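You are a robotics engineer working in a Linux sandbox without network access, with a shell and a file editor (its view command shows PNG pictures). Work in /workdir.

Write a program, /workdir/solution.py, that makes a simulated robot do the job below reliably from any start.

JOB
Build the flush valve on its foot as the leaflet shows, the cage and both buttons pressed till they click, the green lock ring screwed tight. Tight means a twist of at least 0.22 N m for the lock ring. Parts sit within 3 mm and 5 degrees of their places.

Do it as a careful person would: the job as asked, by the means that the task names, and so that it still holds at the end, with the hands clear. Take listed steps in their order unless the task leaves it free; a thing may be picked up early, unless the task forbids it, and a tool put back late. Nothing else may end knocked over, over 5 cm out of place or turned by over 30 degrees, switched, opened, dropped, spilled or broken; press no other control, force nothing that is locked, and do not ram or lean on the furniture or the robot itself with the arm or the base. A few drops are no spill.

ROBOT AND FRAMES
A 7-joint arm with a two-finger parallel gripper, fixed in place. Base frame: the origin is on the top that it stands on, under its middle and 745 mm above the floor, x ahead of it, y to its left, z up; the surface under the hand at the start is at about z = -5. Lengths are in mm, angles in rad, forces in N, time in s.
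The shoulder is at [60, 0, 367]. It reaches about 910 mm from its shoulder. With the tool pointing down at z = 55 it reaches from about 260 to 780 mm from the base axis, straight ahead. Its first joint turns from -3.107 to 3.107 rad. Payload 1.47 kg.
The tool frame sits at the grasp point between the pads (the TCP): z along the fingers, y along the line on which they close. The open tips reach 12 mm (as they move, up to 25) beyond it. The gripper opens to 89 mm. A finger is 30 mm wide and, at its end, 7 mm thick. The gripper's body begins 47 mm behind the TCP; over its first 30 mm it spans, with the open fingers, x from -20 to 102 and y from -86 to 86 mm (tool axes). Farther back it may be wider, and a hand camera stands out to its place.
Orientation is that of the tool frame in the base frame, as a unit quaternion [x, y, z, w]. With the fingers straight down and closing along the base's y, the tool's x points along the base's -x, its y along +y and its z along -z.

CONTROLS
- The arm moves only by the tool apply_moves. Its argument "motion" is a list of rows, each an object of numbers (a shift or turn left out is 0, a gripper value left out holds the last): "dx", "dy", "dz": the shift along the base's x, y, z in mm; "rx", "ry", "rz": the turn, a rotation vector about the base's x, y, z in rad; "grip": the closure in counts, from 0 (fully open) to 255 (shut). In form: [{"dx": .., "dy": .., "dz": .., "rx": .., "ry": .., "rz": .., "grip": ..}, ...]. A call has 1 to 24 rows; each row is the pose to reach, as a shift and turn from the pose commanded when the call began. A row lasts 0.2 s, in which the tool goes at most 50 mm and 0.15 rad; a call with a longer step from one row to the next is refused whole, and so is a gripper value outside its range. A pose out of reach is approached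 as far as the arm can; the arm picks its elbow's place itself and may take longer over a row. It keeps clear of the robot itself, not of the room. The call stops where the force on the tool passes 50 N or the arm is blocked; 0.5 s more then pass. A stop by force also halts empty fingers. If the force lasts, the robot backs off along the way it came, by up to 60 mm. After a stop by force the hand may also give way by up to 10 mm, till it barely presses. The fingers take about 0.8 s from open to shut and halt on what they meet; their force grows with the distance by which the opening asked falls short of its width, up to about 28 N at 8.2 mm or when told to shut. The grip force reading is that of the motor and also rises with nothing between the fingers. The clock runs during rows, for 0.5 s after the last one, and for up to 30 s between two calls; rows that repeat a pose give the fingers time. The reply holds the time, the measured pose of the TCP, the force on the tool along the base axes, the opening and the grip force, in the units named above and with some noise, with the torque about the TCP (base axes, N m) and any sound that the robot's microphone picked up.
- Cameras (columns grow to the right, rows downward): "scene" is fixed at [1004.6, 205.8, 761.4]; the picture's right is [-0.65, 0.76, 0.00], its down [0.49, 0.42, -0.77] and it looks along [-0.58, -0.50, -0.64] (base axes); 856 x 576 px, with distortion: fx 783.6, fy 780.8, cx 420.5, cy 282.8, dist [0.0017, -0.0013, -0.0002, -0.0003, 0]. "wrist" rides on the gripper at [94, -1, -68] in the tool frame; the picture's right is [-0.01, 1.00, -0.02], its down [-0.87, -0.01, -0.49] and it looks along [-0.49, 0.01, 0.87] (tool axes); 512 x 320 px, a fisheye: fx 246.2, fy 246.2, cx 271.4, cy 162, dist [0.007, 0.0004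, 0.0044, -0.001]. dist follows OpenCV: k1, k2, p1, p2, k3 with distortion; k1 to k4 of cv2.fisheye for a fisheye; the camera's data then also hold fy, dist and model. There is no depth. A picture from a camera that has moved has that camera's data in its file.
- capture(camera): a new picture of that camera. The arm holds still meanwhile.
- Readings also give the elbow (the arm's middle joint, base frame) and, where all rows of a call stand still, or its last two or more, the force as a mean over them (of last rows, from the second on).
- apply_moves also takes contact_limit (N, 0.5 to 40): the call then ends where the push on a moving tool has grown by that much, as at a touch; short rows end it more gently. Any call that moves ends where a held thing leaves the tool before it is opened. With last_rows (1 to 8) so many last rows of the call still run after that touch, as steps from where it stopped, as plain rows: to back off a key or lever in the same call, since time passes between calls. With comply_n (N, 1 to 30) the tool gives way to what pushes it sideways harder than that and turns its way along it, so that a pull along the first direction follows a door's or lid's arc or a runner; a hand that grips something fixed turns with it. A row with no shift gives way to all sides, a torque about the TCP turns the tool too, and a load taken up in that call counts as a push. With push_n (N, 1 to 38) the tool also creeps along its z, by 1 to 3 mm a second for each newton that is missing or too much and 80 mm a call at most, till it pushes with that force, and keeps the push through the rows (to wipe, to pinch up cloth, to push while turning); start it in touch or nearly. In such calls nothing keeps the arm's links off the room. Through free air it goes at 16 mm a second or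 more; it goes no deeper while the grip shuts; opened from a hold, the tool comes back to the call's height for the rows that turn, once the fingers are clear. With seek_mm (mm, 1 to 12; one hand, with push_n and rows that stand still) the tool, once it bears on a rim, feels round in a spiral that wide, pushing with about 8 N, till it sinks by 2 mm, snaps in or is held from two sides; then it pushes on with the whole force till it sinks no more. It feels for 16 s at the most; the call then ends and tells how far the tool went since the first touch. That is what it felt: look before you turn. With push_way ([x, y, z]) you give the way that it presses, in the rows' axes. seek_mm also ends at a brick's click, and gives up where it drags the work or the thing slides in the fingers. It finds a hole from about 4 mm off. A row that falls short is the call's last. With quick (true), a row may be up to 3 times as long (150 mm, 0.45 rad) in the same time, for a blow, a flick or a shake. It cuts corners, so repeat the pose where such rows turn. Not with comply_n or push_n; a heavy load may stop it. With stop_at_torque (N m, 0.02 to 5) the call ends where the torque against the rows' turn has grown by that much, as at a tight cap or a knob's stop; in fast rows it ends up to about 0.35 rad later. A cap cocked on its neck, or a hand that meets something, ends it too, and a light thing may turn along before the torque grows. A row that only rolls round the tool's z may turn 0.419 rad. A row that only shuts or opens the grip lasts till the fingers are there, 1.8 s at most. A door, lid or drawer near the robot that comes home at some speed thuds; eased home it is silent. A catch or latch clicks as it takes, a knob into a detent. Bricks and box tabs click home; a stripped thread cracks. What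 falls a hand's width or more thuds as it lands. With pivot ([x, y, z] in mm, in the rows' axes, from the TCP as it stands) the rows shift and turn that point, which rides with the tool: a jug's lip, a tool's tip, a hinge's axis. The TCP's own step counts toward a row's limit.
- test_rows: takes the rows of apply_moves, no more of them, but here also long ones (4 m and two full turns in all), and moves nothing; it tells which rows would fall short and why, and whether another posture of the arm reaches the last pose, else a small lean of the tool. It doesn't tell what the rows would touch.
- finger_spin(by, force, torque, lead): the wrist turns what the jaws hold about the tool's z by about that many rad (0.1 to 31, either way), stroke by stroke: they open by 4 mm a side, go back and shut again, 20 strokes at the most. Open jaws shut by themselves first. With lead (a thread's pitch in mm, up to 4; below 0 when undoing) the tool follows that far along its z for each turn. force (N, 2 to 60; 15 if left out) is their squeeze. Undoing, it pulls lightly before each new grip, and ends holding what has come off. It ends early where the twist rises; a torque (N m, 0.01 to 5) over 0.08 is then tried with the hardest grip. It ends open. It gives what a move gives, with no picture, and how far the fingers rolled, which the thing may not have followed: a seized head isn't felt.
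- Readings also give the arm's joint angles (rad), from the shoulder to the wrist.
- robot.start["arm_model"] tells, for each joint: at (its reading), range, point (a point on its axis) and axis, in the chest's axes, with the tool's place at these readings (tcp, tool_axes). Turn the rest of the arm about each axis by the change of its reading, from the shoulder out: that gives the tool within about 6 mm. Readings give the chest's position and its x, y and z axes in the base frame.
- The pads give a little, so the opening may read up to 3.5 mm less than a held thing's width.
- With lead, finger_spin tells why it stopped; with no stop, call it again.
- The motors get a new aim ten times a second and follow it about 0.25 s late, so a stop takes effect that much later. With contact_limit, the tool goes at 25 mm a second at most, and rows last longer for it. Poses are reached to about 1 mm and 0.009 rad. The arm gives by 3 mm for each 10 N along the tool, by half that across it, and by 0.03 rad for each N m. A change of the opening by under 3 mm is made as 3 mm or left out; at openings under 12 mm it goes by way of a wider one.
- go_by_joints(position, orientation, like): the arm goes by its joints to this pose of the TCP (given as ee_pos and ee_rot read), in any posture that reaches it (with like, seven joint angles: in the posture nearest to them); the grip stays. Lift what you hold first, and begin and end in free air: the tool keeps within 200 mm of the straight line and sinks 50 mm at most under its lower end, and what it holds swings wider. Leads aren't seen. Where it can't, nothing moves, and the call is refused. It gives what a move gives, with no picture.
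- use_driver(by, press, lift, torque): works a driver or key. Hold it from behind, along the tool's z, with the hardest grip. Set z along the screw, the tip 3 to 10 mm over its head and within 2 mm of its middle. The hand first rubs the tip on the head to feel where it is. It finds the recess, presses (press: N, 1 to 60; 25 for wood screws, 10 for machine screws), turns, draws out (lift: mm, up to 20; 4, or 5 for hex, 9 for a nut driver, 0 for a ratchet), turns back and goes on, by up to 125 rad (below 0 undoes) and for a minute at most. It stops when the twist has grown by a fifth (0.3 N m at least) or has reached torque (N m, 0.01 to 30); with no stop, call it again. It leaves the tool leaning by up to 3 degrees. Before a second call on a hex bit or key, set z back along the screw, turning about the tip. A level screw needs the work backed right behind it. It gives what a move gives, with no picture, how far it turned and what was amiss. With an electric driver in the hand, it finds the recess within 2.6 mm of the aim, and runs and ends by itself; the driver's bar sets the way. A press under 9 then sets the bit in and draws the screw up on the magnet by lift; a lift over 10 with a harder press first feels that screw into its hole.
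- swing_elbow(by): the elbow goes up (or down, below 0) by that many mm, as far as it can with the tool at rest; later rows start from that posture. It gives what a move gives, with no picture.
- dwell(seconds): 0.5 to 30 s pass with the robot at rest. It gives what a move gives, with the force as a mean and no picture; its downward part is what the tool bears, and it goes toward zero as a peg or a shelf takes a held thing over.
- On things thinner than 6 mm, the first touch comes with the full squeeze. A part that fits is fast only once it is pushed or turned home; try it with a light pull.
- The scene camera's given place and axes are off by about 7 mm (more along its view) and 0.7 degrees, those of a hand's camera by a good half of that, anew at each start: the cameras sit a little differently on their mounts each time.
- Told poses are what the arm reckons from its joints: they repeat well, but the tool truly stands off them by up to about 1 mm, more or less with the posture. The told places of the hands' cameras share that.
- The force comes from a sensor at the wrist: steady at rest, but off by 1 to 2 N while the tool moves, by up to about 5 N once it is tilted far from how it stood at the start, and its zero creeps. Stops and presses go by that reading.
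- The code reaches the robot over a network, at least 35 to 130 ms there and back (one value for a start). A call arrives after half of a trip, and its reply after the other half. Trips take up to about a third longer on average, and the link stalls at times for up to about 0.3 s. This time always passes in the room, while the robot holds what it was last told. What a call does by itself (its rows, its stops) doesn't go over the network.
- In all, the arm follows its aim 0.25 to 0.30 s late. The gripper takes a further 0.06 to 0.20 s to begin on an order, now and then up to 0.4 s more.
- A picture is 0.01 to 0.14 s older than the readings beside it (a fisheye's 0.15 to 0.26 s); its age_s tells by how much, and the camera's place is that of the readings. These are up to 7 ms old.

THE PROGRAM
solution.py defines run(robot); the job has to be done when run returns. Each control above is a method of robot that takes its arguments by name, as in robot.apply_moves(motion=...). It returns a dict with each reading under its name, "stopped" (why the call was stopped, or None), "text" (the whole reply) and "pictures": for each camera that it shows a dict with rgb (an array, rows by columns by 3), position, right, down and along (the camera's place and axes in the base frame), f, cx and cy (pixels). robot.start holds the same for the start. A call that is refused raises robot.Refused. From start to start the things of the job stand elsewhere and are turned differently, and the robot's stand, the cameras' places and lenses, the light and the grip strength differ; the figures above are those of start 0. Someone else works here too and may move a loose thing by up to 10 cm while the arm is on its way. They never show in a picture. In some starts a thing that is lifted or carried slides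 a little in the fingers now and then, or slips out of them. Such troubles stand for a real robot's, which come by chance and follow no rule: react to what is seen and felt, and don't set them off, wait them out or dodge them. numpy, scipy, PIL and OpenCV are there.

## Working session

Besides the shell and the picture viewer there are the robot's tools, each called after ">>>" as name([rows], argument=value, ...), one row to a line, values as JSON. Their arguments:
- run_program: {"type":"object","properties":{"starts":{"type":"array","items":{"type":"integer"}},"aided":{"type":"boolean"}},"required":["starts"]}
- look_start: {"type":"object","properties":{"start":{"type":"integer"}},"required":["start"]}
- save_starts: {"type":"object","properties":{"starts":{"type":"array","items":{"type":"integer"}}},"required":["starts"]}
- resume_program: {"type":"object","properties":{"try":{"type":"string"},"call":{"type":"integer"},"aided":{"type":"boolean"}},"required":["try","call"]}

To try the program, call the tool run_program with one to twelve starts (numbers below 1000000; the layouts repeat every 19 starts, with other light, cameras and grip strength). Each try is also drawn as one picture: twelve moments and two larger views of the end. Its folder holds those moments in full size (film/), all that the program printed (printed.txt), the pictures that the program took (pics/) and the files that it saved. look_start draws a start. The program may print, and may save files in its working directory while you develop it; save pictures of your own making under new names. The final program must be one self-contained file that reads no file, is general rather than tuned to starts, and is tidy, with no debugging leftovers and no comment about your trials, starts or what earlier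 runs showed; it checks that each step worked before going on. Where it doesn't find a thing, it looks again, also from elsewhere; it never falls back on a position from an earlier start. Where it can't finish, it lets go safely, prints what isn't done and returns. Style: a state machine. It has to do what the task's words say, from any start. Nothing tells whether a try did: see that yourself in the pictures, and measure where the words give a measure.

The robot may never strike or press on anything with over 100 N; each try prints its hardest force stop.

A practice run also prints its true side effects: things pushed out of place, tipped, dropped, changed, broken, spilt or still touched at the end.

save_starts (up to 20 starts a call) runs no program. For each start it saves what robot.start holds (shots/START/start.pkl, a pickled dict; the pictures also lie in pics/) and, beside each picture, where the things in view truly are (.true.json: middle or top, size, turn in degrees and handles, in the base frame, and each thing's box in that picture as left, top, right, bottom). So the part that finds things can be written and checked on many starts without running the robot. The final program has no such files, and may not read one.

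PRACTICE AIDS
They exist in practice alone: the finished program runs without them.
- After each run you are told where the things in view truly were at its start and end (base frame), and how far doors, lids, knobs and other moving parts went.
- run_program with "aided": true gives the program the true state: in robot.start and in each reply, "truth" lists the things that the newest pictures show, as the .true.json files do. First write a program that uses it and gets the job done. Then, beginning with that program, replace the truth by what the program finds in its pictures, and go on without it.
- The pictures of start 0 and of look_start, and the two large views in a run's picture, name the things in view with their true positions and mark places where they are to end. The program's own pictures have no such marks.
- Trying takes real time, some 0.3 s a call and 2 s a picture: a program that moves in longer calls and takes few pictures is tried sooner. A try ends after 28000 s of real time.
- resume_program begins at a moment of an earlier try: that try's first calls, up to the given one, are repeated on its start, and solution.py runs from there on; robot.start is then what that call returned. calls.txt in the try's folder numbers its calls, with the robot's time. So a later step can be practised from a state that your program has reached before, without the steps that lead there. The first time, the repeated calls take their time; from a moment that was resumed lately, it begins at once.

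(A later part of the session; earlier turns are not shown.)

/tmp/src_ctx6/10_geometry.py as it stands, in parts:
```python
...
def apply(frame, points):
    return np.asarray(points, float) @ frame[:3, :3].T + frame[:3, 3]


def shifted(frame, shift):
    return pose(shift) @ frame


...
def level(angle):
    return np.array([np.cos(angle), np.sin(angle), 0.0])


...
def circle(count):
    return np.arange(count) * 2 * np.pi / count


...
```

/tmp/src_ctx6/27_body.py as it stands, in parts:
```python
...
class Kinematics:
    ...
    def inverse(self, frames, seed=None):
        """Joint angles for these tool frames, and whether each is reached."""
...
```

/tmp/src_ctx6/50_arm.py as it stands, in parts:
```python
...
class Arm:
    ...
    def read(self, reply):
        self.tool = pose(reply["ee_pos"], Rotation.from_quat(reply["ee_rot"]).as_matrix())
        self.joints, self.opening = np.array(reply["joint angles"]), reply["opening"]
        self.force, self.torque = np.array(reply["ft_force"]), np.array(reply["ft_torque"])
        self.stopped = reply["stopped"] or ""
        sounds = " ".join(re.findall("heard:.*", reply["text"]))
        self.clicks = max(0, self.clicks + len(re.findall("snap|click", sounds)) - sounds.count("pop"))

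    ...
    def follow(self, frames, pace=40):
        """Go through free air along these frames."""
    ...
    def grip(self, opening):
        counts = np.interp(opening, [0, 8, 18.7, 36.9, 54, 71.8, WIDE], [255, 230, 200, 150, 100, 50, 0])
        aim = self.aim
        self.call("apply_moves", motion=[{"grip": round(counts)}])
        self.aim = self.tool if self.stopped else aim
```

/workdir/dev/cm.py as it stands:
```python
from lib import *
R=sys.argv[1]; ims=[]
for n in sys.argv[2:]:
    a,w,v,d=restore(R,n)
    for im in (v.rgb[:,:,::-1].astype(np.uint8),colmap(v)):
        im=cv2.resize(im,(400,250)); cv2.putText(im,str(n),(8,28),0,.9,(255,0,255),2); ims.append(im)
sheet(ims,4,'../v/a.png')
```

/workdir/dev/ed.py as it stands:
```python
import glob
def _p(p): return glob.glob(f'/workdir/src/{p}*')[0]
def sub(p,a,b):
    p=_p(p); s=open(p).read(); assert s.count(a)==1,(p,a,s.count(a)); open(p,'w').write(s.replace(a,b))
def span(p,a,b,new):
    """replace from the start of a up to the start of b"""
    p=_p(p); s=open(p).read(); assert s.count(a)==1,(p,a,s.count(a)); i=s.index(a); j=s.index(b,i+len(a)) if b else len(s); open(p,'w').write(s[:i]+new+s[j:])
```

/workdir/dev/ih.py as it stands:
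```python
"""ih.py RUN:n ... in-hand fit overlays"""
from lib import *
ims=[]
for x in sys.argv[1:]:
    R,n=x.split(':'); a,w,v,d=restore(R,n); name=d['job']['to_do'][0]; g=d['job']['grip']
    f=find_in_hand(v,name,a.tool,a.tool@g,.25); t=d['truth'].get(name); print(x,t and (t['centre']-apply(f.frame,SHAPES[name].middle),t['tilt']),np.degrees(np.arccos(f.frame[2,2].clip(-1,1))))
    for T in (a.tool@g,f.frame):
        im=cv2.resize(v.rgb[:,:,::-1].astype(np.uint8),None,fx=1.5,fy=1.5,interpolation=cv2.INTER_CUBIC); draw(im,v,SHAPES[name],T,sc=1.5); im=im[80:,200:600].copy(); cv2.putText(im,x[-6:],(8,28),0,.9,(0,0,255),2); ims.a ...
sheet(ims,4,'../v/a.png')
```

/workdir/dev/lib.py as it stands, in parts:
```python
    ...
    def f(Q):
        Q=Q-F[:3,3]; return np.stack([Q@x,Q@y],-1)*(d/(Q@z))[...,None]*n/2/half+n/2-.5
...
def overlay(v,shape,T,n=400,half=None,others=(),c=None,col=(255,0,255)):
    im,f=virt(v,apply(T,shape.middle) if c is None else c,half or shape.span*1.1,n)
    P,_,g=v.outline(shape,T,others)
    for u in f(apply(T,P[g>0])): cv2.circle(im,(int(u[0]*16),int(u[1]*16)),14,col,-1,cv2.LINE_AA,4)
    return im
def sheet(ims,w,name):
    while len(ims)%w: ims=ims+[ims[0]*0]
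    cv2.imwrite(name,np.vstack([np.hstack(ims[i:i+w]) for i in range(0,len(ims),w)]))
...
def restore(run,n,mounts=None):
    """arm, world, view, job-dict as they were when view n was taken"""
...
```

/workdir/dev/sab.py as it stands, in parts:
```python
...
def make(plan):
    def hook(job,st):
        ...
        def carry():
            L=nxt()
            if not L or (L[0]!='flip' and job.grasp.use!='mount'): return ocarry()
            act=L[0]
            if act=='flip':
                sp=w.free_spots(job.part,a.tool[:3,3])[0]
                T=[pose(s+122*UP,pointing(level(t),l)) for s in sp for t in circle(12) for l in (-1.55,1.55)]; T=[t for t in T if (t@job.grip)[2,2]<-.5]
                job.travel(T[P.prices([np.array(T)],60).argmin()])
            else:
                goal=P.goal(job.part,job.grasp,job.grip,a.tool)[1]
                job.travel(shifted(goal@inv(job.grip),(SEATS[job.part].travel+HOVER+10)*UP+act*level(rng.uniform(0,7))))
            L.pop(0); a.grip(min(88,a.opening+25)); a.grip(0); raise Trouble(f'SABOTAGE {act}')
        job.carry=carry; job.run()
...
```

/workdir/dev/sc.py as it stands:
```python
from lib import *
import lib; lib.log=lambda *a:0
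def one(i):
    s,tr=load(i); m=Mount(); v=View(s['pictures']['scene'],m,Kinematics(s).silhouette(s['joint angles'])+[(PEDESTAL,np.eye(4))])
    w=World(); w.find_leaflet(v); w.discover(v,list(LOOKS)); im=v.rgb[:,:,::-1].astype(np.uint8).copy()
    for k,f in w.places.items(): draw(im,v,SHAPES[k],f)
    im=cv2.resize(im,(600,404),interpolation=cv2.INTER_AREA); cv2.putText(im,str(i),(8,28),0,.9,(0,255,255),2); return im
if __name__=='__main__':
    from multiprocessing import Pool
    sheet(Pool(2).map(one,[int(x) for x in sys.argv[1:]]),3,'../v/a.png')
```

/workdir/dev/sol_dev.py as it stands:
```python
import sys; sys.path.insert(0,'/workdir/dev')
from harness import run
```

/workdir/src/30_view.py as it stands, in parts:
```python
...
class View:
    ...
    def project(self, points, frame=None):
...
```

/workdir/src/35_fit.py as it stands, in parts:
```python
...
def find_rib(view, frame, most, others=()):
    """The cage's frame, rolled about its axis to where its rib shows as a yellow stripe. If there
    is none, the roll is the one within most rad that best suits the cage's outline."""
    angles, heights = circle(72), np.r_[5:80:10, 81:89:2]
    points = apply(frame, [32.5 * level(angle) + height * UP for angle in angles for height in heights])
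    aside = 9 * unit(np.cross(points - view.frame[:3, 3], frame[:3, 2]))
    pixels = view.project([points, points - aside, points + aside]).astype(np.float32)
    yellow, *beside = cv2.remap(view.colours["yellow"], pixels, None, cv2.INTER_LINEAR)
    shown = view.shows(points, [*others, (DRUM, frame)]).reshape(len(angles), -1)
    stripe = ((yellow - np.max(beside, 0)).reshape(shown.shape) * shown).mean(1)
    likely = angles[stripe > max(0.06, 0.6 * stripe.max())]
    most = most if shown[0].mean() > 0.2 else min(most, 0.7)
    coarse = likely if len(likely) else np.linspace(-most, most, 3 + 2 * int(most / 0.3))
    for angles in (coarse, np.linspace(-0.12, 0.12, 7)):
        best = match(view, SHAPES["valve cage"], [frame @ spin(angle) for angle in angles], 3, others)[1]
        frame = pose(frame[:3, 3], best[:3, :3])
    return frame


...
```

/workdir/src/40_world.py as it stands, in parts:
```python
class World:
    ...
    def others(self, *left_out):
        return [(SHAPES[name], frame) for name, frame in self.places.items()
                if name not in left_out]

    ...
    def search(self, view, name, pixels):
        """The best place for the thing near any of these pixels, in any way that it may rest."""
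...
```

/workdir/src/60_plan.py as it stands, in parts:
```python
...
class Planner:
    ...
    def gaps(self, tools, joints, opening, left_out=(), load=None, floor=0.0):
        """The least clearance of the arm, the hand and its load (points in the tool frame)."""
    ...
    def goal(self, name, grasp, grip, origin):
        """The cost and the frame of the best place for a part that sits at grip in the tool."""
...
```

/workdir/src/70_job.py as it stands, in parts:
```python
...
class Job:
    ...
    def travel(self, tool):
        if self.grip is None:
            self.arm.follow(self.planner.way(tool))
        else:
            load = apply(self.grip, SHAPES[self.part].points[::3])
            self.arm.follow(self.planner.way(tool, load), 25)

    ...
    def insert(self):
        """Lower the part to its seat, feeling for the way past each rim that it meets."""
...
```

View /workdir/v/a.png

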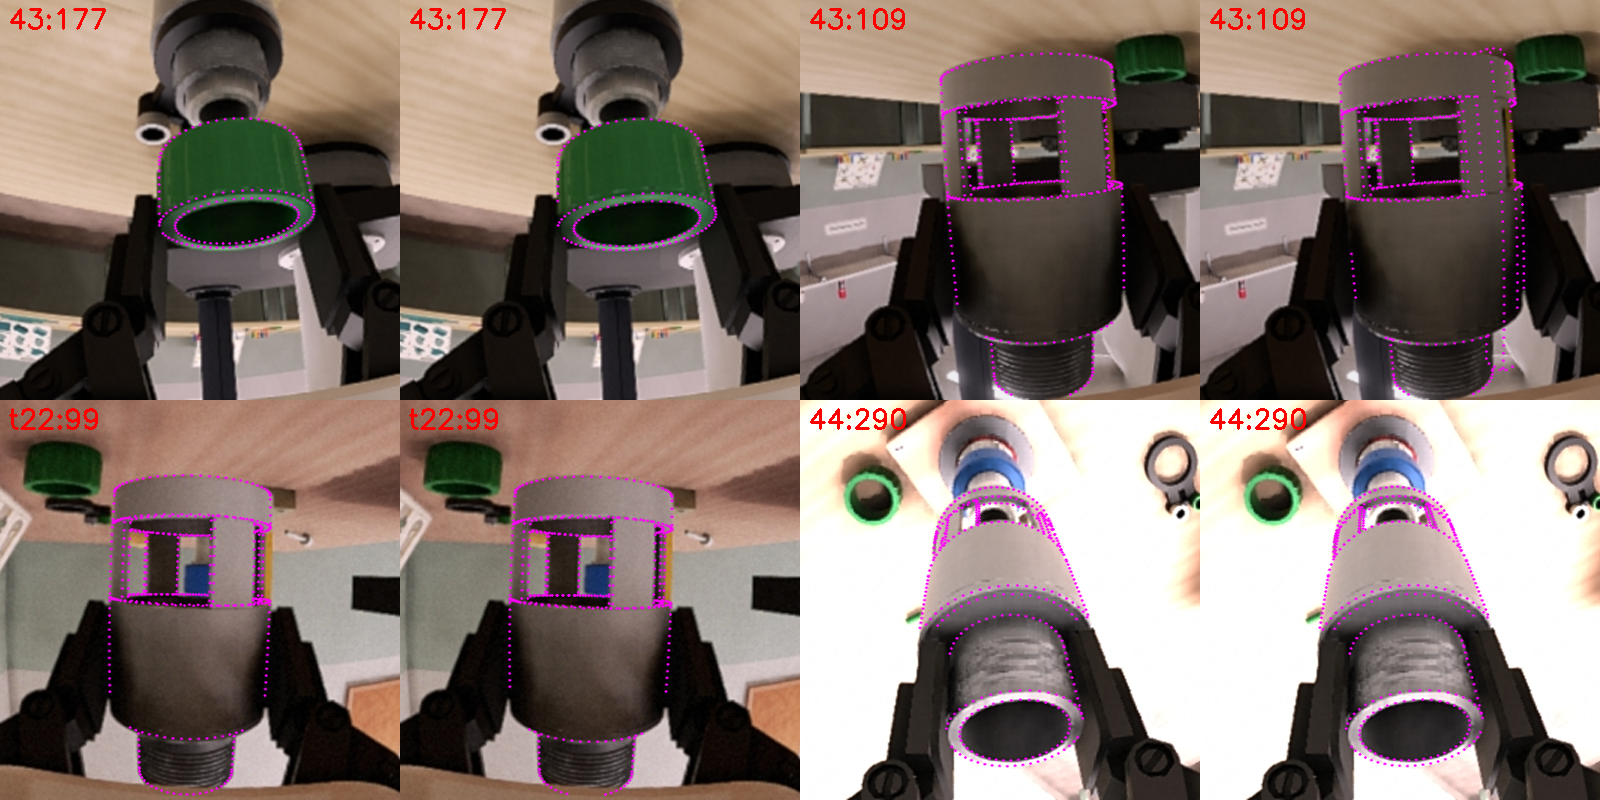

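```bash
cd /workdir && cat > dev/e.py <<'E'
from ed import *
sub('35','    angles, heights = circle(72), np.r_[5:80:10, 81:89:2]\n','    angles, heights = circle(72), np.r_[3, 8, 46:80:6, 81:89:2]    # not at the windows\n')
E
./py e.py; ./py t_hover.py 1 '049*' | grep -E 'cage'; cp dev/sol_dev.py solution.py
```

```text
valve cage         n 22 score min 0.48 p10 0.51 med 0.71  err med 0.8 bad 2
9_start22 109 cage s0.61 e6 y91; 9_start44 437 cage s0.48 e3 y62
```

>>> run_program(starts=[30,44,54,60,67,81,117], aided=true)

```text
start 30: the program ran to its end; ended at 570 s after 248 calls; force stops 0; side effects: none; picture: runs/053_start30/film.png
truly, at the start (base frame, mm): valve seal middle [641.0, -403.0, 7.0], turned 54.0 degrees; overflow tube middle [557.0, -93.0, 52.0], turned 168.0 degrees; float middle [499.0, -134.0, 14.0], turned -48.0 degrees; button bracket middle [397.0, -126.0, 10.0], turned -173.0 degrees; valve cage middle [372.0, -309.0, 28.0], turned 34.0 degrees; lock ring middle [739.0, -266.0, 12.0], turned -38.0 degrees; full flush button middle [589.0, -222.0, 8.0], turned -17.0 degrees; half flush button middle [594.0, -544.0, 6.0], turned -19.0 degrees
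truly, at the end (base frame, mm): valve seal middle [453.0, -268.0, 39.0], turned 53.0 degrees; overflow tube middle [453.0, -268.0, 87.0], turned 171.0 degrees; button bracket middle [461.0, -259.0, 114.0], turned 137.0 degrees; valve cage middle [455.0, -266.0, 78.0], turned 137.0 degrees; lock ring middle [453.0, -268.0, 125.0], turned -41.0 degrees; full flush button middle [491.0, -244.0, 140.0], turned -48.0 degrees; half flush button middle [474.0, -228.0, 140.0], turned -163.0 degrees; leaflet middle [304.0, -468.0, 132.0], turned 138.0 degrees
The flush valve is built.

start 44: the program ran to its end; ended at 637 s after 279 calls; force stops 0; side effects: none; picture: runs/053_start44/film.png
truly, at the start (base frame, mm): valve seal middle [525.0, 238.0, -1.0], turned -176.0 degrees; overflow tube middle [542.0, 143.0, 44.0], turned 140.0 degrees; float middle [262.0, 180.0, 6.0], turned -161.0 degrees; button bracket middle [223.0, 27.0, 2.0], turned -143.0 degrees; valve cage middle [336.0, -48.0, 20.0], turned 12.0 degrees; lock ring middle [496.0, 82.0, 4.0], turned 40.0 degrees; full flush button middle [370.0, 105.0, 0.0], turned 93.0 degrees; half flush button middle [439.0, 207.0, -2.0], turned 109.0 degrees
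truly, at the end (base frame, mm): valve seal middle [403.0, 39.0, 31.0], turned -179.0 degrees; overflow tube middle [403.0, 39.0, 79.0], turned 135.0 degrees; button bracket middle [395.0, 48.0, 106.0], turned -140.0 degrees; valve cage middle [401.0, 41.0, 70.0], turned -140.0 degrees; lock ring middle [403.0, 39.0, 117.0], turned -35.0 degrees; full flush button middle [383.0, 79.0, 132.0], turned 33.0 degrees; half flush button middle [366.0, 65.0, 132.0], turned 111.0 degrees; leaflet middle [500.0, -172.0, 124.0], turned -146.0 degrees
The flush valve is built.

start 54: the program ran to its end; ended at 578 s after 274 calls; force stops 0; side effects: none; picture: runs/053_start54/film.png
truly, at the start (base frame, mm): valve seal middle [690.0, 154.0, 1.0], turned -162.0 degrees; overflow tube middle [494.0, -26.0, 46.0], turned 12.0 degrees; float middle [558.0, 69.0, 7.0], turned 26.0 degrees; button bracket middle [230.0, -117.0, 3.0], turned 97.0 degrees; valve cage middle [235.0, 107.0, 20.0], turned 94.0 degrees; lock ring middle [340.0, -69.0, 5.0], turned -32.0 degrees; full flush button middle [457.0, 208.0, 1.0], turned 148.0 degrees; half flush button middle [571.0, 264.0, 0.0], turned 62.0 degrees; leaflet middle [613.0, -178.0, 126.0], turned -129.0 degrees
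truly, at the end (base frame, mm): valve seal middle [418.0, 42.0, 33.0], turned -156.0 degrees; overflow tube middle [419.0, 42.0, 81.0], turned 19.0 degrees; button bracket middle [409.0, 49.0, 108.0], turned -129.0 degrees; valve cage middle [416.0, 44.0, 72.0], turned -128.0 degrees; lock ring middle [419.0, 42.0, 119.0], turned -27.0 degrees; full flush button middle [392.0, 78.0, 134.0], turned 70.0 degrees; half flush button middle [377.0, 60.0, 134.0], turned -33.0 degrees; leaflet middle [613.0, -178.0, 126.0], turned -129.0 degrees
pick: the full flush button has moved
The flush valve is built.

start 60: the program ran to its end; ended at 541 s after 240 calls; force stops 0; side effects: none; picture: runs/053_start60/film.png
truly, at the start (base frame, mm): valve seal middle [506.0, 504.0, 5.0], turned 145.0 degrees; overflow tube middle [110.0, 311.0, 50.0], turned 65.0 degrees; float middle [294.0, 387.0, 11.0], turned -148.0 degrees; button bracket middle [408.0, 329.0, 7.0], turned -134.0 degrees; valve cage middle [213.0, 108.0, 24.0], turned 8.0 degrees; lock ring middle [403.0, 154.0, 9.0], turned 51.0 degrees; full flush button middle [66.0, 447.0, 5.0], turned 35.0 degrees; half flush button middle [189.0, 414.0, 3.0], turned -74.0 degrees; button stand middle [311.0, 604.0, 10.0], turned -37.0 degrees
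truly, at the end (base frame, mm): overflow tube middle [276.0, 255.0, 85.0], turned 65.0 degrees; button bracket middle [263.0, 254.0, 111.0], turned -88.0 degrees; valve cage middle [273.0, 254.0, 75.0], turned -88.0 degrees; lock ring middle [276.0, 254.0, 122.0], turned 41.0 degrees; full flush button middle [231.0, 265.0, 137.0], turned 118.0 degrees; half flush button middle [232.0, 242.0, 137.0], turned 141.0 degrees; leaflet middle [570.0, 221.0, 130.0], turned -92.0 degrees
The flush valve is built.

start 67: the program ran to its end; ended at 617 s after 284 calls; force stops 0; side effects: none; picture: runs/053_start67/film.png
truly, at the start (base frame, mm): valve seal middle [554.0, 62.0, 4.0], turned 42.0 degrees; overflow tube middle [551.0, -31.0, 49.0], turned 143.0 degrees; float middle [178.0, -177.0, 11.0], turned -46.0 degrees; button bracket middle [256.0, 5.0, 7.0], turned 118.0 degrees; valve cage middle [307.0, -236.0, 24.0], turned -89.0 degrees; lock ring middle [445.0, -191.0, 9.0], turned 93.0 degrees; full flush button middle [525.0, 185.0, 5.0], turned 66.0 degrees; half flush button middle [811.0, -87.0, 3.0], turned -44.0 degrees
truly, at the end (base frame, mm): valve seal middle [418.0, -82.0, 36.0], turned 28.0 degrees; overflow tube middle [418.0, -82.0, 84.0], turned 138.0 degrees; button bracket middle [410.0, -72.0, 111.0], turned -140.0 degrees; valve cage middle [416.0, -80.0, 75.0], turned -140.0 degrees; lock ring middle [418.0, -82.0, 122.0], turned 79.0 degrees; full flush button middle [399.0, -41.0, 137.0], turned 51.0 degrees; half flush button middle [381.0, -56.0, 137.0], turned -46.0 degrees; leaflet middle [563.0, -354.0, 130.0], turned -139.0 degrees
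pick: the part slipped out of the fingers
pick: the lock ring has moved
The flush valve is built.

start 81: the program ran to its end; ended at 591 s after 269 calls; force stops 0; side effects: none; picture: runs/053_start81/film.png
truly, at the start (base frame, mm): valve seal middle [387.0, -176.0, 3.0], turned 75.0 degrees; overflow tube middle [215.0, 97.0, 48.0], turned -161.0 degrees; float middle [509.0, 61.0, 10.0], turned 171.0 degrees; button bracket middle [690.0, 15.0, 6.0], turned -127.0 degrees; valve cage middle [761.0, -121.0, 23.0], turned 129.0 degrees; lock ring middle [603.0, -253.0, 8.0], turned 0.0 degrees; full flush button middle [508.0, 256.0, 4.0], turned -26.0 degrees; half flush button middle [526.0, -11.0, 2.0], turned 143.0 degrees
truly, at the end (base frame, mm): valve seal middle [600.0, -57.0, 35.0], turned 80.0 degrees; overflow tube middle [601.0, -57.0, 83.0], turned -155.0 degrees; button bracket middle [592.0, -67.0, 110.0], turned -41.0 degrees; valve cage middle [598.0, -59.0, 74.0], turned -40.0 degrees; lock ring middle [600.0, -57.0, 121.0], turned 0.0 degrees; full flush button middle [562.0, -83.0, 136.0], turned 134.0 degrees; half flush button middle [580.0, -98.0, 136.0], turned -105.0 degrees; button stand middle [367.0, 140.0, 9.0], turned -69.0 degrees
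The flush valve is built.

start 117: the program ran to its end; ended at 670 s after 320 calls; force stops 0; side effects: none; picture: runs/053_start117/film.png
truly, at the start (base frame, mm): valve seal middle [533.0, -296.0, 2.0], turned 145.0 degrees; overflow tube middle [138.0, -488.0, 47.0], turned 65.0 degrees; float middle [322.0, -412.0, 8.0], turned -148.0 degrees; button bracket middle [436.0, -470.0, 4.0], turned -134.0 degrees; valve cage middle [241.0, -692.0, 21.0], turned 8.0 degrees; lock ring middle [431.0, -645.0, 6.0], turned 51.0 degrees; full flush button middle [94.0, -352.0, 2.0], turned 35.0 degrees; half flush button middle [217.0, -386.0, 1.0], turned -74.0 degrees
truly, at the end (base frame, mm): valve seal middle [303.0, -545.0, 34.0], turned 148.0 degrees; overflow tube middle [303.0, -545.0, 82.0], turned 66.0 degrees; button bracket middle [291.0, -546.0, 109.0], turned -88.0 degrees; valve cage middle [300.0, -545.0, 73.0], turned -88.0 degrees; lock ring middle [303.0, -545.0, 120.0], turned 43.0 degrees; full flush button middle [259.0, -535.0, 135.0], turned -153.0 degrees; half flush button middle [260.0, -558.0, 135.0], turned 170.0 degrees; button stand middle [339.0, -195.0, 7.0], turned -37.0 degrees
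carry: the part slipped out of the fingers
pick: the part slipped out of the fingers
pick: the full flush button has moved
carry: the part slipped out of the fingers
The flush valve is built.
```

```bash
cd /workdir && ./sm '053_start44'; ./sm '053_start117'; python3 - <<'E'
s=open('/workdir/dev/sab.py').read()
s=s.replace("""                job.travel(shifted(goal@inv(job.grip),(SEATS[job.part].travel+HOVER+10)*UP+act*level(rng.uniform(0,7))))
""","""                T=shifted(goal@inv(job.grip),(SEATS[job.part].travel+HOVER+10)*UP+act*level(rng.uniform(0,7))); job.travel(T)
                load=apply(job.grip,SHAPES[job.part].points[::3])
                for _ in range(40):
                    U=shifted(T,-5*UP)
                    if P.gaps(U[None],a.kinematics.inverse(U)[0],min(88,a.opening+25),load=load,floor=30)[0]<6: break
                    T=U
                a.follow([T],15)
""").replace("a.grip(0); raise","a.follow([shifted(a.tool,(max(0,215-a.tool[2,3]))*UP)],15); a.grip(0); raise")
open('/workdir/dev/sab.py','w').write(s)
E
cat > solution.py <<'E'
import sys; sys.path.insert(0,'/workdir/dev')
import sab
run=sab.make(dict(seal=['flip',40],float=[55],cage=[75],bracket=['flip',70],ring=[65],half=[25],full=[35]))
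E
```

```text
## 053_start44
26 seal mount 17: L0.98 H0.88/0.88 f32.6 f32.1 s-1.2 f-1.3 V0.84/0.87/0.2 
47 tube mount 28: L0.53 H0.44/0.49 f-0.2 V0.64/0.55/-0.5 
65 float mount 48: L0.98 H0.86/0.91 f0.0 V0.71/0.97/-0.2 
86 cage stand 58: L0.84 H0.47/0.82 SLID(2,1) d0.5 
106 cage mount 37: L0.82 H0.81/0.81 f1.5 snap V0.67/0.72/0.7 
130 bracket fetch 54: L0.77 TRUE(2 0 1 t0) H0.52/0.73 SLID(3,1) d2.0 
148 bracket mount 54: L0.87 H0.60/0.81 f25.5 f25.6 s0.0 f0.0 V0.61/0.71/-0.0 
169 ring mount 49: L0.99 H0.80/0.85 f16.6 f16.9 s6.0 f6.0 spin-4.5 spin-0.4T V0.74/0.94/-0.2 S0.74/0.0 
199 half mount 15: L0.91 H0.94/0.92 f13.0 f0.8 t-0.1 snap V0.77/0.83/-0.7 
232 full fetch 62.70: L0.32 TRUE(22 10 -0 t0) H0.22/0.26 d0.7 
251 full mount 21: L0.78 H0.88/0.88 f13.5 f1.1 t-0.2 snap V0.47/0.38/-0.1
## 053_start117
27 seal mount 17: L0.93 H0.86/0.87 f37.6 f37.6 s-1.1 f-1.1 V0.84/0.87/0.3 
50 tube mount 28: L0.53 H0.57/0.46 f-0.9 V0.57/0.77/1.1 
68 float mount 48: L0.97 thud 
   !carry the part slipped out of the fingers 
83 float mount 48: L0.98 H0.91/0.93 f72.7 f0.4 V0.66/0.93/-0.2 
103 cage fetch 58: L0.97 
   !pick the part slipped out of the fingers 
117 cage fetch 58: L0.98 H0.64/0.70 d0.2 
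137 cage stand 58: L0.91 H0.75/0.77 d0.2 
156 cage mount 37: L0.91 TRUE(2 2 0 t0) H0.76/0.78 f1.2 snap V0.83/0.81/-0.6 
183 bracket mount 54: L0.82 TRUE(-1 1 -1 t3) H0.72/0.85 f1.6 V0.68/0.65/-1.4 
201 ring mount 49: L0.97 H0.82/0.89 f5.8 spin-5.7T V0.83/0.96/-0.6 S0.88/-0.4 
227 half mount 15: L0.94 H0.92/0.92 f12.3 f0.3 t-0.0 snap V0.74/0.91/-2.0 
256 full mount 21: L0.16 
   !pick the full flush button has moved 
270 full mount 21: L0.74 thud 
   !carry the part slipped out of the fingers 
288 full mount 21: L0.69 H0.90/0.84 f12.8 f12.7 s-1.5 f-1.5 t-0.1 snap V0.80/0.73/-0.3
```

>>> run_program(starts=[13,16], aided=true)

```text
start 13: the program ran to its end; ended at 356 s after 207 calls; force stops 0; side effects: none; picture: runs/054_start13/film.png
truly, at the start (base frame, mm): valve seal middle [483.0, -274.0, 0.0], turned 99.0 degrees; overflow tube middle [267.0, -31.0, 45.0], turned -170.0 degrees; float middle [371.0, -45.0, 7.0], turned -62.0 degrees; button bracket middle [215.0, -240.0, 3.0], turned -161.0 degrees; valve cage middle [155.0, -279.0, 19.0], turned -6.0 degrees; lock ring middle [510.0, -106.0, 5.0], turned 86.0 degrees; full flush button middle [601.0, -289.0, 1.0], turned 144.0 degrees; half flush button middle [633.0, -25.0, -1.0], turned -28.0 degrees; leaflet middle [375.0, -447.0, 125.0], turned 179.0 degrees
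truly, at the end (base frame, mm): valve seal middle [304.0, -167.0, 28.0], turned 75.0 degrees; overflow tube middle [267.0, -31.0, 45.0], turned -170.0 degrees; float middle [371.0, -45.0, 7.0], turned -62.0 degrees; button bracket middle [215.0, -240.0, 3.0], turned -161.0 degrees; valve cage middle [155.0, -279.0, 19.0], turned -6.0 degrees; lock ring middle [510.0, -106.0, 5.0], turned 86.0 degrees; full flush button middle [601.0, -289.0, 1.0], turned 144.0 degrees; half flush button middle [633.0, -25.0, -1.0], turned -28.0 degrees; leaflet middle [375.0, -447.0, 125.0], turned 179.0 degrees; button stand middle [595.0, -218.0, 6.0], turned -153.0 degrees
carry: SABOTAGE flip
carry: SABOTAGE 40
locate: the valve seal is nowhere to be seen
locate: the valve seal is nowhere to be seen
locate: the valve seal is nowhere to be seen
locate: the valve seal is nowhere to be seen
Not done: valve seal, overflow tube, float, valve cage, button bracket, lock ring, half flush button, full flush button

start 16: the program ran to its end; ended at 1166 s after 637 calls; force stops 0; side effects: none; picture: runs/054_start16/film.png
truly, at the start (base frame, mm): valve seal middle [744.0, 91.0, 4.0], turned 153.0 degrees; overflow tube middle [479.0, 102.0, 49.0], turned -33.0 degrees; float middle [592.0, 124.0, 10.0], turned -19.0 degrees; button bracket middle [228.0, 224.0, 6.0], turned 52.0 degrees; valve cage middle [390.0, 379.0, 23.0], turned 49.0 degrees; lock ring middle [339.0, 180.0, 8.0], turned -77.0 degrees; full flush button middle [618.0, 293.0, 4.0], turned 103.0 degrees; half flush button middle [738.0, 253.0, 3.0], turned 17.0 degrees
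truly, at the end (base frame, mm): valve seal middle [474.0, 203.0, 36.0], turned 148.0 degrees; overflow tube middle [473.0, 203.0, 84.0], turned -26.0 degrees; button bracket middle [228.0, 224.0, 6.0], turned 52.0 degrees; valve cage middle [473.0, 206.0, 74.0], turned -173.0 degrees; lock ring middle [339.0, 179.0, 8.0], turned -78.0 degrees; full flush button middle [618.0, 293.0, 4.0], turned 103.0 degrees; half flush button middle [738.0, 253.0, 3.0], turned 17.0 degrees; leaflet middle [456.0, -89.0, 129.0], turned -174.0 degrees
pick: the valve seal has moved
carry: SABOTAGE flip
approach: the valve seal is no longer there
pick: the part slipped out of the fingers
approach: the valve seal is no longer there
locate: the valve seal is nowhere to be seen
approach: the valve seal is no longer there
carry: SABOTAGE 40
pick: the part slipped out of the fingers
carry: SABOTAGE 55
carry: SABOTAGE 75
approach: no way to take the button bracket
approach: no way to take the button bracket
approach: no way to take the button bracket
approach: no way to take the button bracket
approach: no way to take the button bracket
approach: no way to take the button bracket
approach: no way to take the button bracket
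approach: no way to take the button bracket
approach: no way to take the button bracket
approach: no way to take the button bracket
approach: no way to take the button bracket
approach: no way to take the button bracket
approach: no way to take the button bracket
approach: no way to take the button bracket
approach: no way to take the button bracket
Not done: button bracket, lock ring, half flush button, full flush button
```

```bash
cd /workdir && ./sm '054_start13'; ./sm '054_start16' | head -40; grep -E '^(track|found) . valve seal|TROUBLE|^== (pick|set_down)|   view' runs/054_start16/log.txt | awk '/view/{v=$2;next}{print v,$0}' | sed -n 8,70p | cut -c1-150
```

```text
## 054_start13
26 seal stand 17: L0.99 thud 
   !carry SABOTAGE flip 
46 seal turn 48: L0.83 H0.51/0.83 SLID(1,1) d0.9 
65 seal mount 17: L0.95 
   !carry SABOTAGE 40 
   !locate the valve seal is nowhere to be seen 
   !locate the valve seal is nowhere to be seen 
   !locate the valve seal is nowhere to be seen 
   !locate the valve seal is nowhere to be seen
## 054_start16
26 seal stand 17: L0.00 
   !pick the valve seal has moved 
39 seal stand 17: L0.98 thud 
   !carry SABOTAGE flip 
   !approach the valve seal is no longer there 
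150 seal turn 48: L0.38 
   !pick the part slipped out of the fingers 
   !approach the valve seal is no longer there 
   !locate the valve seal is nowhere to be seen 
   !approach the valve seal is no longer there 
273 seal fetch 48: L0.45 TRUE(-45 -34 -45 t0) H0.12/-0.02 d-5.1 
293 seal turn 48: L0.94 H0.85/0.85 d1.0 
314 seal mount 17: L0.96 
   !carry SABOTAGE 40 
347 seal turn 48: L0.12 
   !pick the part slipped out of the fingers 
367 seal mount 17: L0.94 H0.76/0.78 f35.1 f34.9 s-0.7 f-0.7 V0.82/0.81/1.7 
388 tube mount 28: L0.86 H0.66/0.74 f-0.4 V0.81/0.82/0.6 
406 float mount 48: L0.99 
   !carry SABOTAGE 55 
425 float mount 48: L0.99 TRUE(-1 -0 0 t180) H0.86/0.88 f0.3 V0.68/0.99/0.3 
444 cage stand 58: L0.93 TRUE(-218 263 -71 t90) H0.75/0.73 d0.9 
464 cage mount 37: L0.93 
   !carry SABOTAGE 75 
485 cage stand 58: L0.93 TRUE(-217 263 -72 t90) H0.73/0.72 d1.2 
505 cage mount 37: L0.90 TRUE(-84 172 -187 t90) H0.75/0.77 f1.5 snap V0.84/0.82/0.5 
   !approach no way to take the button bracket 
   !approach no way to take the button bracket 
   !approach no way to take the button bracket 
   !approach no way to take the button bracket 
   !approach no way to take the button bracket 
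   !approach no way to take the button bracket 
   !approach no way to take the button bracket 
   !approach no way to take the button bracket 
   !approach no way to take the button bracket 
   !approach no way to take the button bracket 
   !approach no way to take the button bracket 
   !approach no way to take the button bracket 
   !approach no way to take the button bracket 
35 track w valve seal share 1.00 was 0.00 score 0.00 at [744.18  91.08   3.5 ] up 1.00 moved 0.00
35 found w valve seal 0.99 [776.84  18.37   3.5 ] 1.00
36 track s valve seal share 1.00 was 0.98 score 0.98 at [780.07  15.31   3.5 ] up 1.00 moved 4.45
39 track w valve seal share 1.00 was 0.99 score 0.99 at [776.58  18.17   3.5 ] up 1.00 moved 0.32
39 == pick ['valve seal'] call 39 cpu 26
44 TROUBLE carry ['valve seal'] SABOTAGE flip 
82 found w valve seal 0.85 [296.16  44.35   3.5 ] -1.00
84 track w valve seal share 1.00 was 0.14 score 0.14 at [295.58  41.64   3.5 ] up -1.00 moved 2.78
110 found w valve seal 0.63 [296.15  44.4    3.5 ] -1.00
113 track w valve seal share 1.00 was 0.07 score 0.07 at [299.02  34.08   3.5 ] up -1.00 moved 10.71
113 TROUBLE approach ['valve seal'] the valve seal is no longer there 
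144 found w valve seal 0.46 [296.12  44.19   3.5 ] -1.00
147 track w valve seal share 1.00 was 0.44 score 0.44 at [297.33  36.17   3.5 ] up -1.00 moved 8.11
150 track w valve seal share 1.00 was 0.34 score 0.34 at [298.65  38.43   3.5 ] up -1.00 moved 2.62
150 == pick ['valve seal'] call 150 cpu 54
155 TROUBLE pick ['valve seal'] the part slipped out of the fingers 
160 track w valve seal share 1.00 was 0.32 score 0.32 at [298.66  37.61   3.5 ] up -1.00 moved 0.83
164 track w valve seal share 1.00 was 0.57 score 0.57 at [297.35  40.69   3.5 ] up -1.00 moved 3.35
168 track w valve seal share 1.00 was 0.14 score 0.14 at [310.92  40.17   3.5 ] up -1.00 moved 13.58
168 TROUBLE approach ['valve seal'] the valve seal is no longer there 
201 TROUBLE locate ['valve seal'] the valve seal is nowhere to be seen 
204 found w valve seal 0.84 [296.68  44.01   3.5 ] -1.00
205 track s valve seal share 1.00 was 0.18 score 0.18 at [300.29  53.41   3.5 ] up -1.00 moved 10.06
231 found w valve seal 0.64 [295.99  43.97   3.5 ] -1.00
233 track w valve seal share 1.00 was 0.42 score 0.42 at [298.09  39.84   3.5 ] up -1.00 moved 4.64
237 track w valve seal share 1.00 was 0.07 score 0.07 at [292.35  35.88   3.5 ] up -1.00 moved 6.97
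237 TROUBLE approach ['valve seal'] the valve seal is no longer there 
268 found w valve seal 0.47 [296.2   43.86   3.5 ] -1.00
270 track w valve seal share 1.00 was 0.37 score 0.37 at [296.06  40.14   3.5 ] up -1.00 moved 3.72
273 track w valve seal share 1.00 was 0.27 score 0.27 at [296.57  40.09   3.5 ] up -1.00 moved 0.51
273 == pick ['valve seal'] call 273 cpu 85
282 == set_down ['valve seal'] call 283 cpu 86
287 track w valve seal share 1.00 was 0.00 score 0.91 at [290.1   43.15   3.5 ] up -1.00 moved 61.00
290 track w valve seal share 1.00 was 0.99 score 0.99 at [290.69  43.39   3.5 ] up -1.00 moved 0.64
293 track w valve seal share 1.00 was 0.98 score 0.98 at [290.35  42.83   3.5 ] up -1.00 moved 0.66
293 == pick ['valve seal'] call 293 cpu 90
303 == set_down ['valve seal'] call 304 cpu 90
308 found w valve seal 0.98 [218.84 386.85   3.5 ] 1.00
309 track s valve seal share 1.00 was 0.96 score 0.96 at [216.62 388.63   3.5 ] up 1.00 moved 2.85
311 track w valve seal share 1.00 was 0.97 score 0.97 at [219.12 386.43   3.5 ] up 1.00 moved 0.50
314 track w valve seal share 1.00 was 0.92 score 0.92 at [218.96 386.54   3.5 ] up 1.00 moved 0.19
314 == pick ['valve seal'] call 314 cpu 92
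319 TROUBLE carry ['valve seal'] SABOTAGE 40 
329 found w valve seal 0.53 [441.27 220.24  29.71] 0.90
333 track w valve seal share 0.98 was 0.43 score 0.43 at [441.7  219.59  31.39] up 0.90 moved 1.82
336 track w valve seal share 1.00 was 0.34 score 0.34 at [441.58 219.24  28.48] up 0.80 moved 2.52
339 track w valve seal share 0.89 was 0.33 score 0.33 at [441.49 219.29  28.55] up 0.79 moved 0.18
343 track w valve seal share 0.90 was 0.20 score 0.45 at [445.91 217.2   20.81] up -0.90 moved 5.77
347 track w valve seal share 0.35 was 0.00 score 0.00 at [447.39 215.24  20.81] up -0.90 moved 2.45
347 == pick ['valve seal'] call 347 cpu 105
352 TROUBLE pick ['valve seal'] the part slipped out of the fingers 
357 track w valve seal share 0.40 was 0.00 score 0.21 at [377.12 263.83   3.5 ] up 1.00 moved 85.80
360 track w valve seal share 0.45 was 0.00 score 0.18 at [394.01 257.35   3.5 ] up -1.00 moved 64.48
364 track w valve seal share 0.79 was 0.60 score 0.76 at [437.38 236.63  28.24] up 0.96 moved 18.31
367 track w valve seal share 1.00 was 0.74 score 0.77 at [436.55 236.55  29.13] up 0.96 moved 1.19
367 == pick ['valve seal'] call 367 cpu 112
388 == pick ['overflow tube'] call 388 cpu 113
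406 == pick ['float'] call 406 cpu 115
411 TROUBLE carry ['float'] SABOTAGE 55 
425 == pick ['float'] call 425 cpu 117
444 == pick ['valve cage'] call 444 cpu 121
454 == set_down ['valve cage'] call 455 cpu 122
464 == pick ['valve cage'] call 464 cpu 126
```

```bash
cd /workdir && cat dev/q4.py; grep -E '^(track|found) . valve seal|TROUBLE|^== (pick|set_down)|   view' runs/054_start13/log.txt | awk '/view/{v=v" "$2;next}{print v,$0;v=""}' | sed -n 5,30p | cut -c1-170
```

```text
from lib import *
import lib
R=sys.argv[1]; ims=[]
for n in map(int,sys.argv[2:]):
    a,w,v,d=restore(R,n); name=d['job']['to_do'][0]; t=d['truth'][name]; print(n,'truth',t['centre'],t['tilt']); t0=time.time()
    w.track(v,[name],name); w.places.pop(name,0); w.discover(v,[name]); print(round(time.time()-t0,1))
 track w valve seal share 0.76 was 0.97 score 0.97 at [ 482.83 -274.6    -0.3 ] up 1.00 moved 0.29
 23 track s valve seal share 1.00 was 0.95 score 0.95 at [ 483.49 -274.26   -0.3 ] up 1.00 moved 0.74
 26 track w valve seal share 1.00 was 0.98 score 0.98 at [ 482.05 -273.82   -0.3 ] up 1.00 moved 1.11
 == pick ['valve seal'] call 26 cpu 24
 31 TROUBLE carry ['valve seal'] SABOTAGE flip 
 42 43 found s valve seal 0.85 [486.8  163.12  -0.3 ] -1.00
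 46 track w valve seal share 1.00 was 0.94 score 0.94 at [485.31 163.3   -0.3 ] up -1.00 moved 1.50
 == pick ['valve seal'] call 46 cpu 29
 51 56 == set_down ['valve seal'] call 57 cpu 29
 61 found w valve seal 0.95 [516.4   50.63  -0.3 ] 1.00
 62 65 track w valve seal share 1.00 was 0.94 score 0.94 at [516.76  50.78  -0.3 ] up 1.00 moved 0.39
 == pick ['valve seal'] call 65 cpu 31
 70 TROUBLE carry ['valve seal'] SABOTAGE 40 
 80 81 84 85 87 88 91 92 94 95 97 98 100 101 103 104 106 107 109 110 TROUBLE locate ['valve seal'] the valve seal is nowhere to be seen 
 112 113 116 117 119 120 123 124 126 127 129 130 132 133 135 136 138 139 141 142 TROUBLE locate ['valve seal'] the valve seal is nowhere to be seen 
 144 145 148 149 151 152 155 156 158 159 161 162 164 165 167 168 170 171 173 174 TROUBLE locate ['valve seal'] the valve seal is nowhere to be seen 
 176 177 180 181 183 184 187 188 190 191 193 194 196 197 199 200 202 203 205 206 TROUBLE locate ['valve seal'] the valve seal is nowhere to be seen 
```

```bash
cd /workdir && cat > dev/crop.py <<'E'
"""crop.py half RUN:n,n,.. ... crops around the target's true place, with the best search fit"""
from lib import *
import lib; lib.log=lambda *a:0
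ims=[]
for x in sys.argv[2:]:
    R,ns=x.split(':')
    for n in ns.split(','):
        a,w,v,d=restore(R,n); name=d['job']['to_do'][0]; t=d['truth'][name]; c=np.array(t['centre']); w.places.pop(name,0); w.refuted=[]
        t0=time.time(); sc,f=w.search(v,name,[v.project(c)]); 
        im=overlay(v,SHAPES[name],f,300,float(sys.argv[1]),w.others(name),c); cv2.putText(im,'%s %.2f'%(n,sc),(8,28),0,.8,(0,255,255),2); ims.append(im)
        print(R[-2:],n,'z %.0f tilt %d | score %.2f err %s tilt %.0f  %.1fs'%(c[2]-w.table,t['tilt'],sc,(apply(f,SHAPES[name].middle)-c).round(),np.degrees(np.arccos(f[2,2].clip(-1,1))),time.time()-t0))
sheet(ims,5,'../v/a.png')
E
./py crop.py 55 054_start13:80,81,88,92,95 054_start16:82,113,150,273,293,329,333,339,343,367
```

```text
13 80 z 36 tilt 28 | score 0.24 err [ 4. -4.  1.] tilt 31  0.3sTraceback (most recent call last):
    m, n = a.shape[-2:]
    ^^^^
ValueError: not enough values to unpack (expected 2, got 0)

During handling of the above exception, another exception occurred:

Traceback (most recent call last):
  File "/workdir/dev/crop.py", line 10, in <module>
    im=overlay(v,SHAPES[name],f,300,float(sys.argv[1]),w.others(name),c); cv2.putText(im,'%s %.2f'%(n,sc),(8,28),0,.8,(0,255,255),2); ims.append(im)
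  File "/workdir/dev/lib.py", line 17, in overlay
    P,_,g=v.outline(shape,T,others)
          ~~~~~~~~~^^^^^^^^^^^^^^^^
  File "/workdir/src/30_view.py", line 87, in outline
    points, tangents, plain = shape.outline(frame, self.frame[:3, 3])
                              ~~~~~~~~~~~~~^^^^^^^^^^^^^^^^^^^^^^^^^^
  File "/workdir/src/20_shapes.py", line 105, in outline
    points, tangents = self.edges(apply(inv(frame), eye))
                                        ~~~^^^^^^^
numpy.linalg.LinAlgError: 0-dimensional array given. Array must be at least two-dimensional
```

View /workdir/v/a.png

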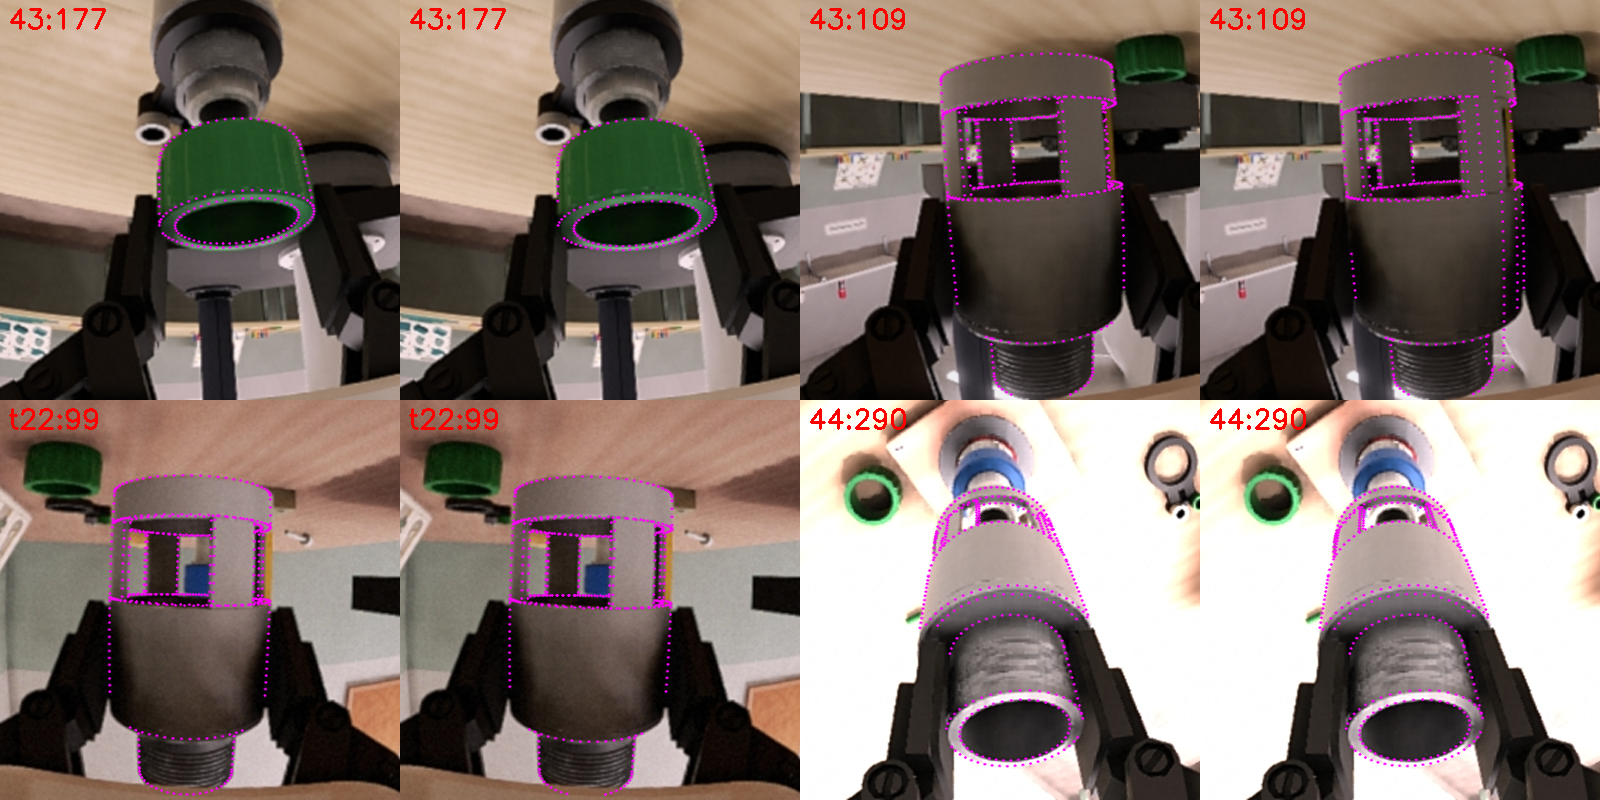

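```bash
cd /workdir && sed -i 's/sc,f=w.search(v,name,\[v.project(c)\]); /sc,f=w.search(v,name,[v.project(c)]); f=pose(c+[99,0,0]) if f is None else f/' dev/crop.py && ./py crop.py 55 054_start13:80,81,88,92,95 054_start16:82,113,150,273,293,329,333,339,343,367 2>&1 | tail -16
```

```text
13 80 z 36 tilt 28 | score 0.24 err [ 4. -4.  1.] tilt 31  0.3s
13 81 z 36 tilt 28 | score 0.00 err [99.  0.  8.] tilt 0  0.2s
13 88 z 36 tilt 28 | score 0.00 err [99.  0.  8.] tilt 0  0.1s
13 92 z 36 tilt 28 | score 0.38 err [  6.  -0. -11.] tilt 151  0.7s
13 95 z 36 tilt 28 | score 0.00 err [99.  0.  8.] tilt 0  0.1s
16 82 z 11 tilt 143 | score 0.85 err [ 0. -2. -4.] tilt 180  0.1s
16 113 z 11 tilt 143 | score 0.11 err [  3. -12.  -4.] tilt 180  0.1s
16 150 z 11 tilt 143 | score 0.25 err [  4. -11.  -4.] tilt 180  0.1s
16 273 z 11 tilt 142 | score 0.25 err [ 1. -5. -4.] tilt 180  0.1s
16 293 z 8 tilt 180 | score 0.98 err [-1. -0. -1.] tilt 180  0.1s
16 329 z 35 tilt 24 | score 0.50 err [-1.  2. -6.] tilt 24  0.6s
16 333 z 35 tilt 24 | score 0.44 err [  4.  -1. -10.] tilt 160  0.7s
16 339 z 35 tilt 24 | score 0.23 err [  6.  -3. -14.] tilt 10  0.7s
16 343 z 35 tilt 24 | score 0.52 err [  4.  -2. -11.] tilt 154  0.7s
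16 367 z 32 tilt 17 | score 0.80 err [-0.  1.  1.] tilt 17  0.7s
```

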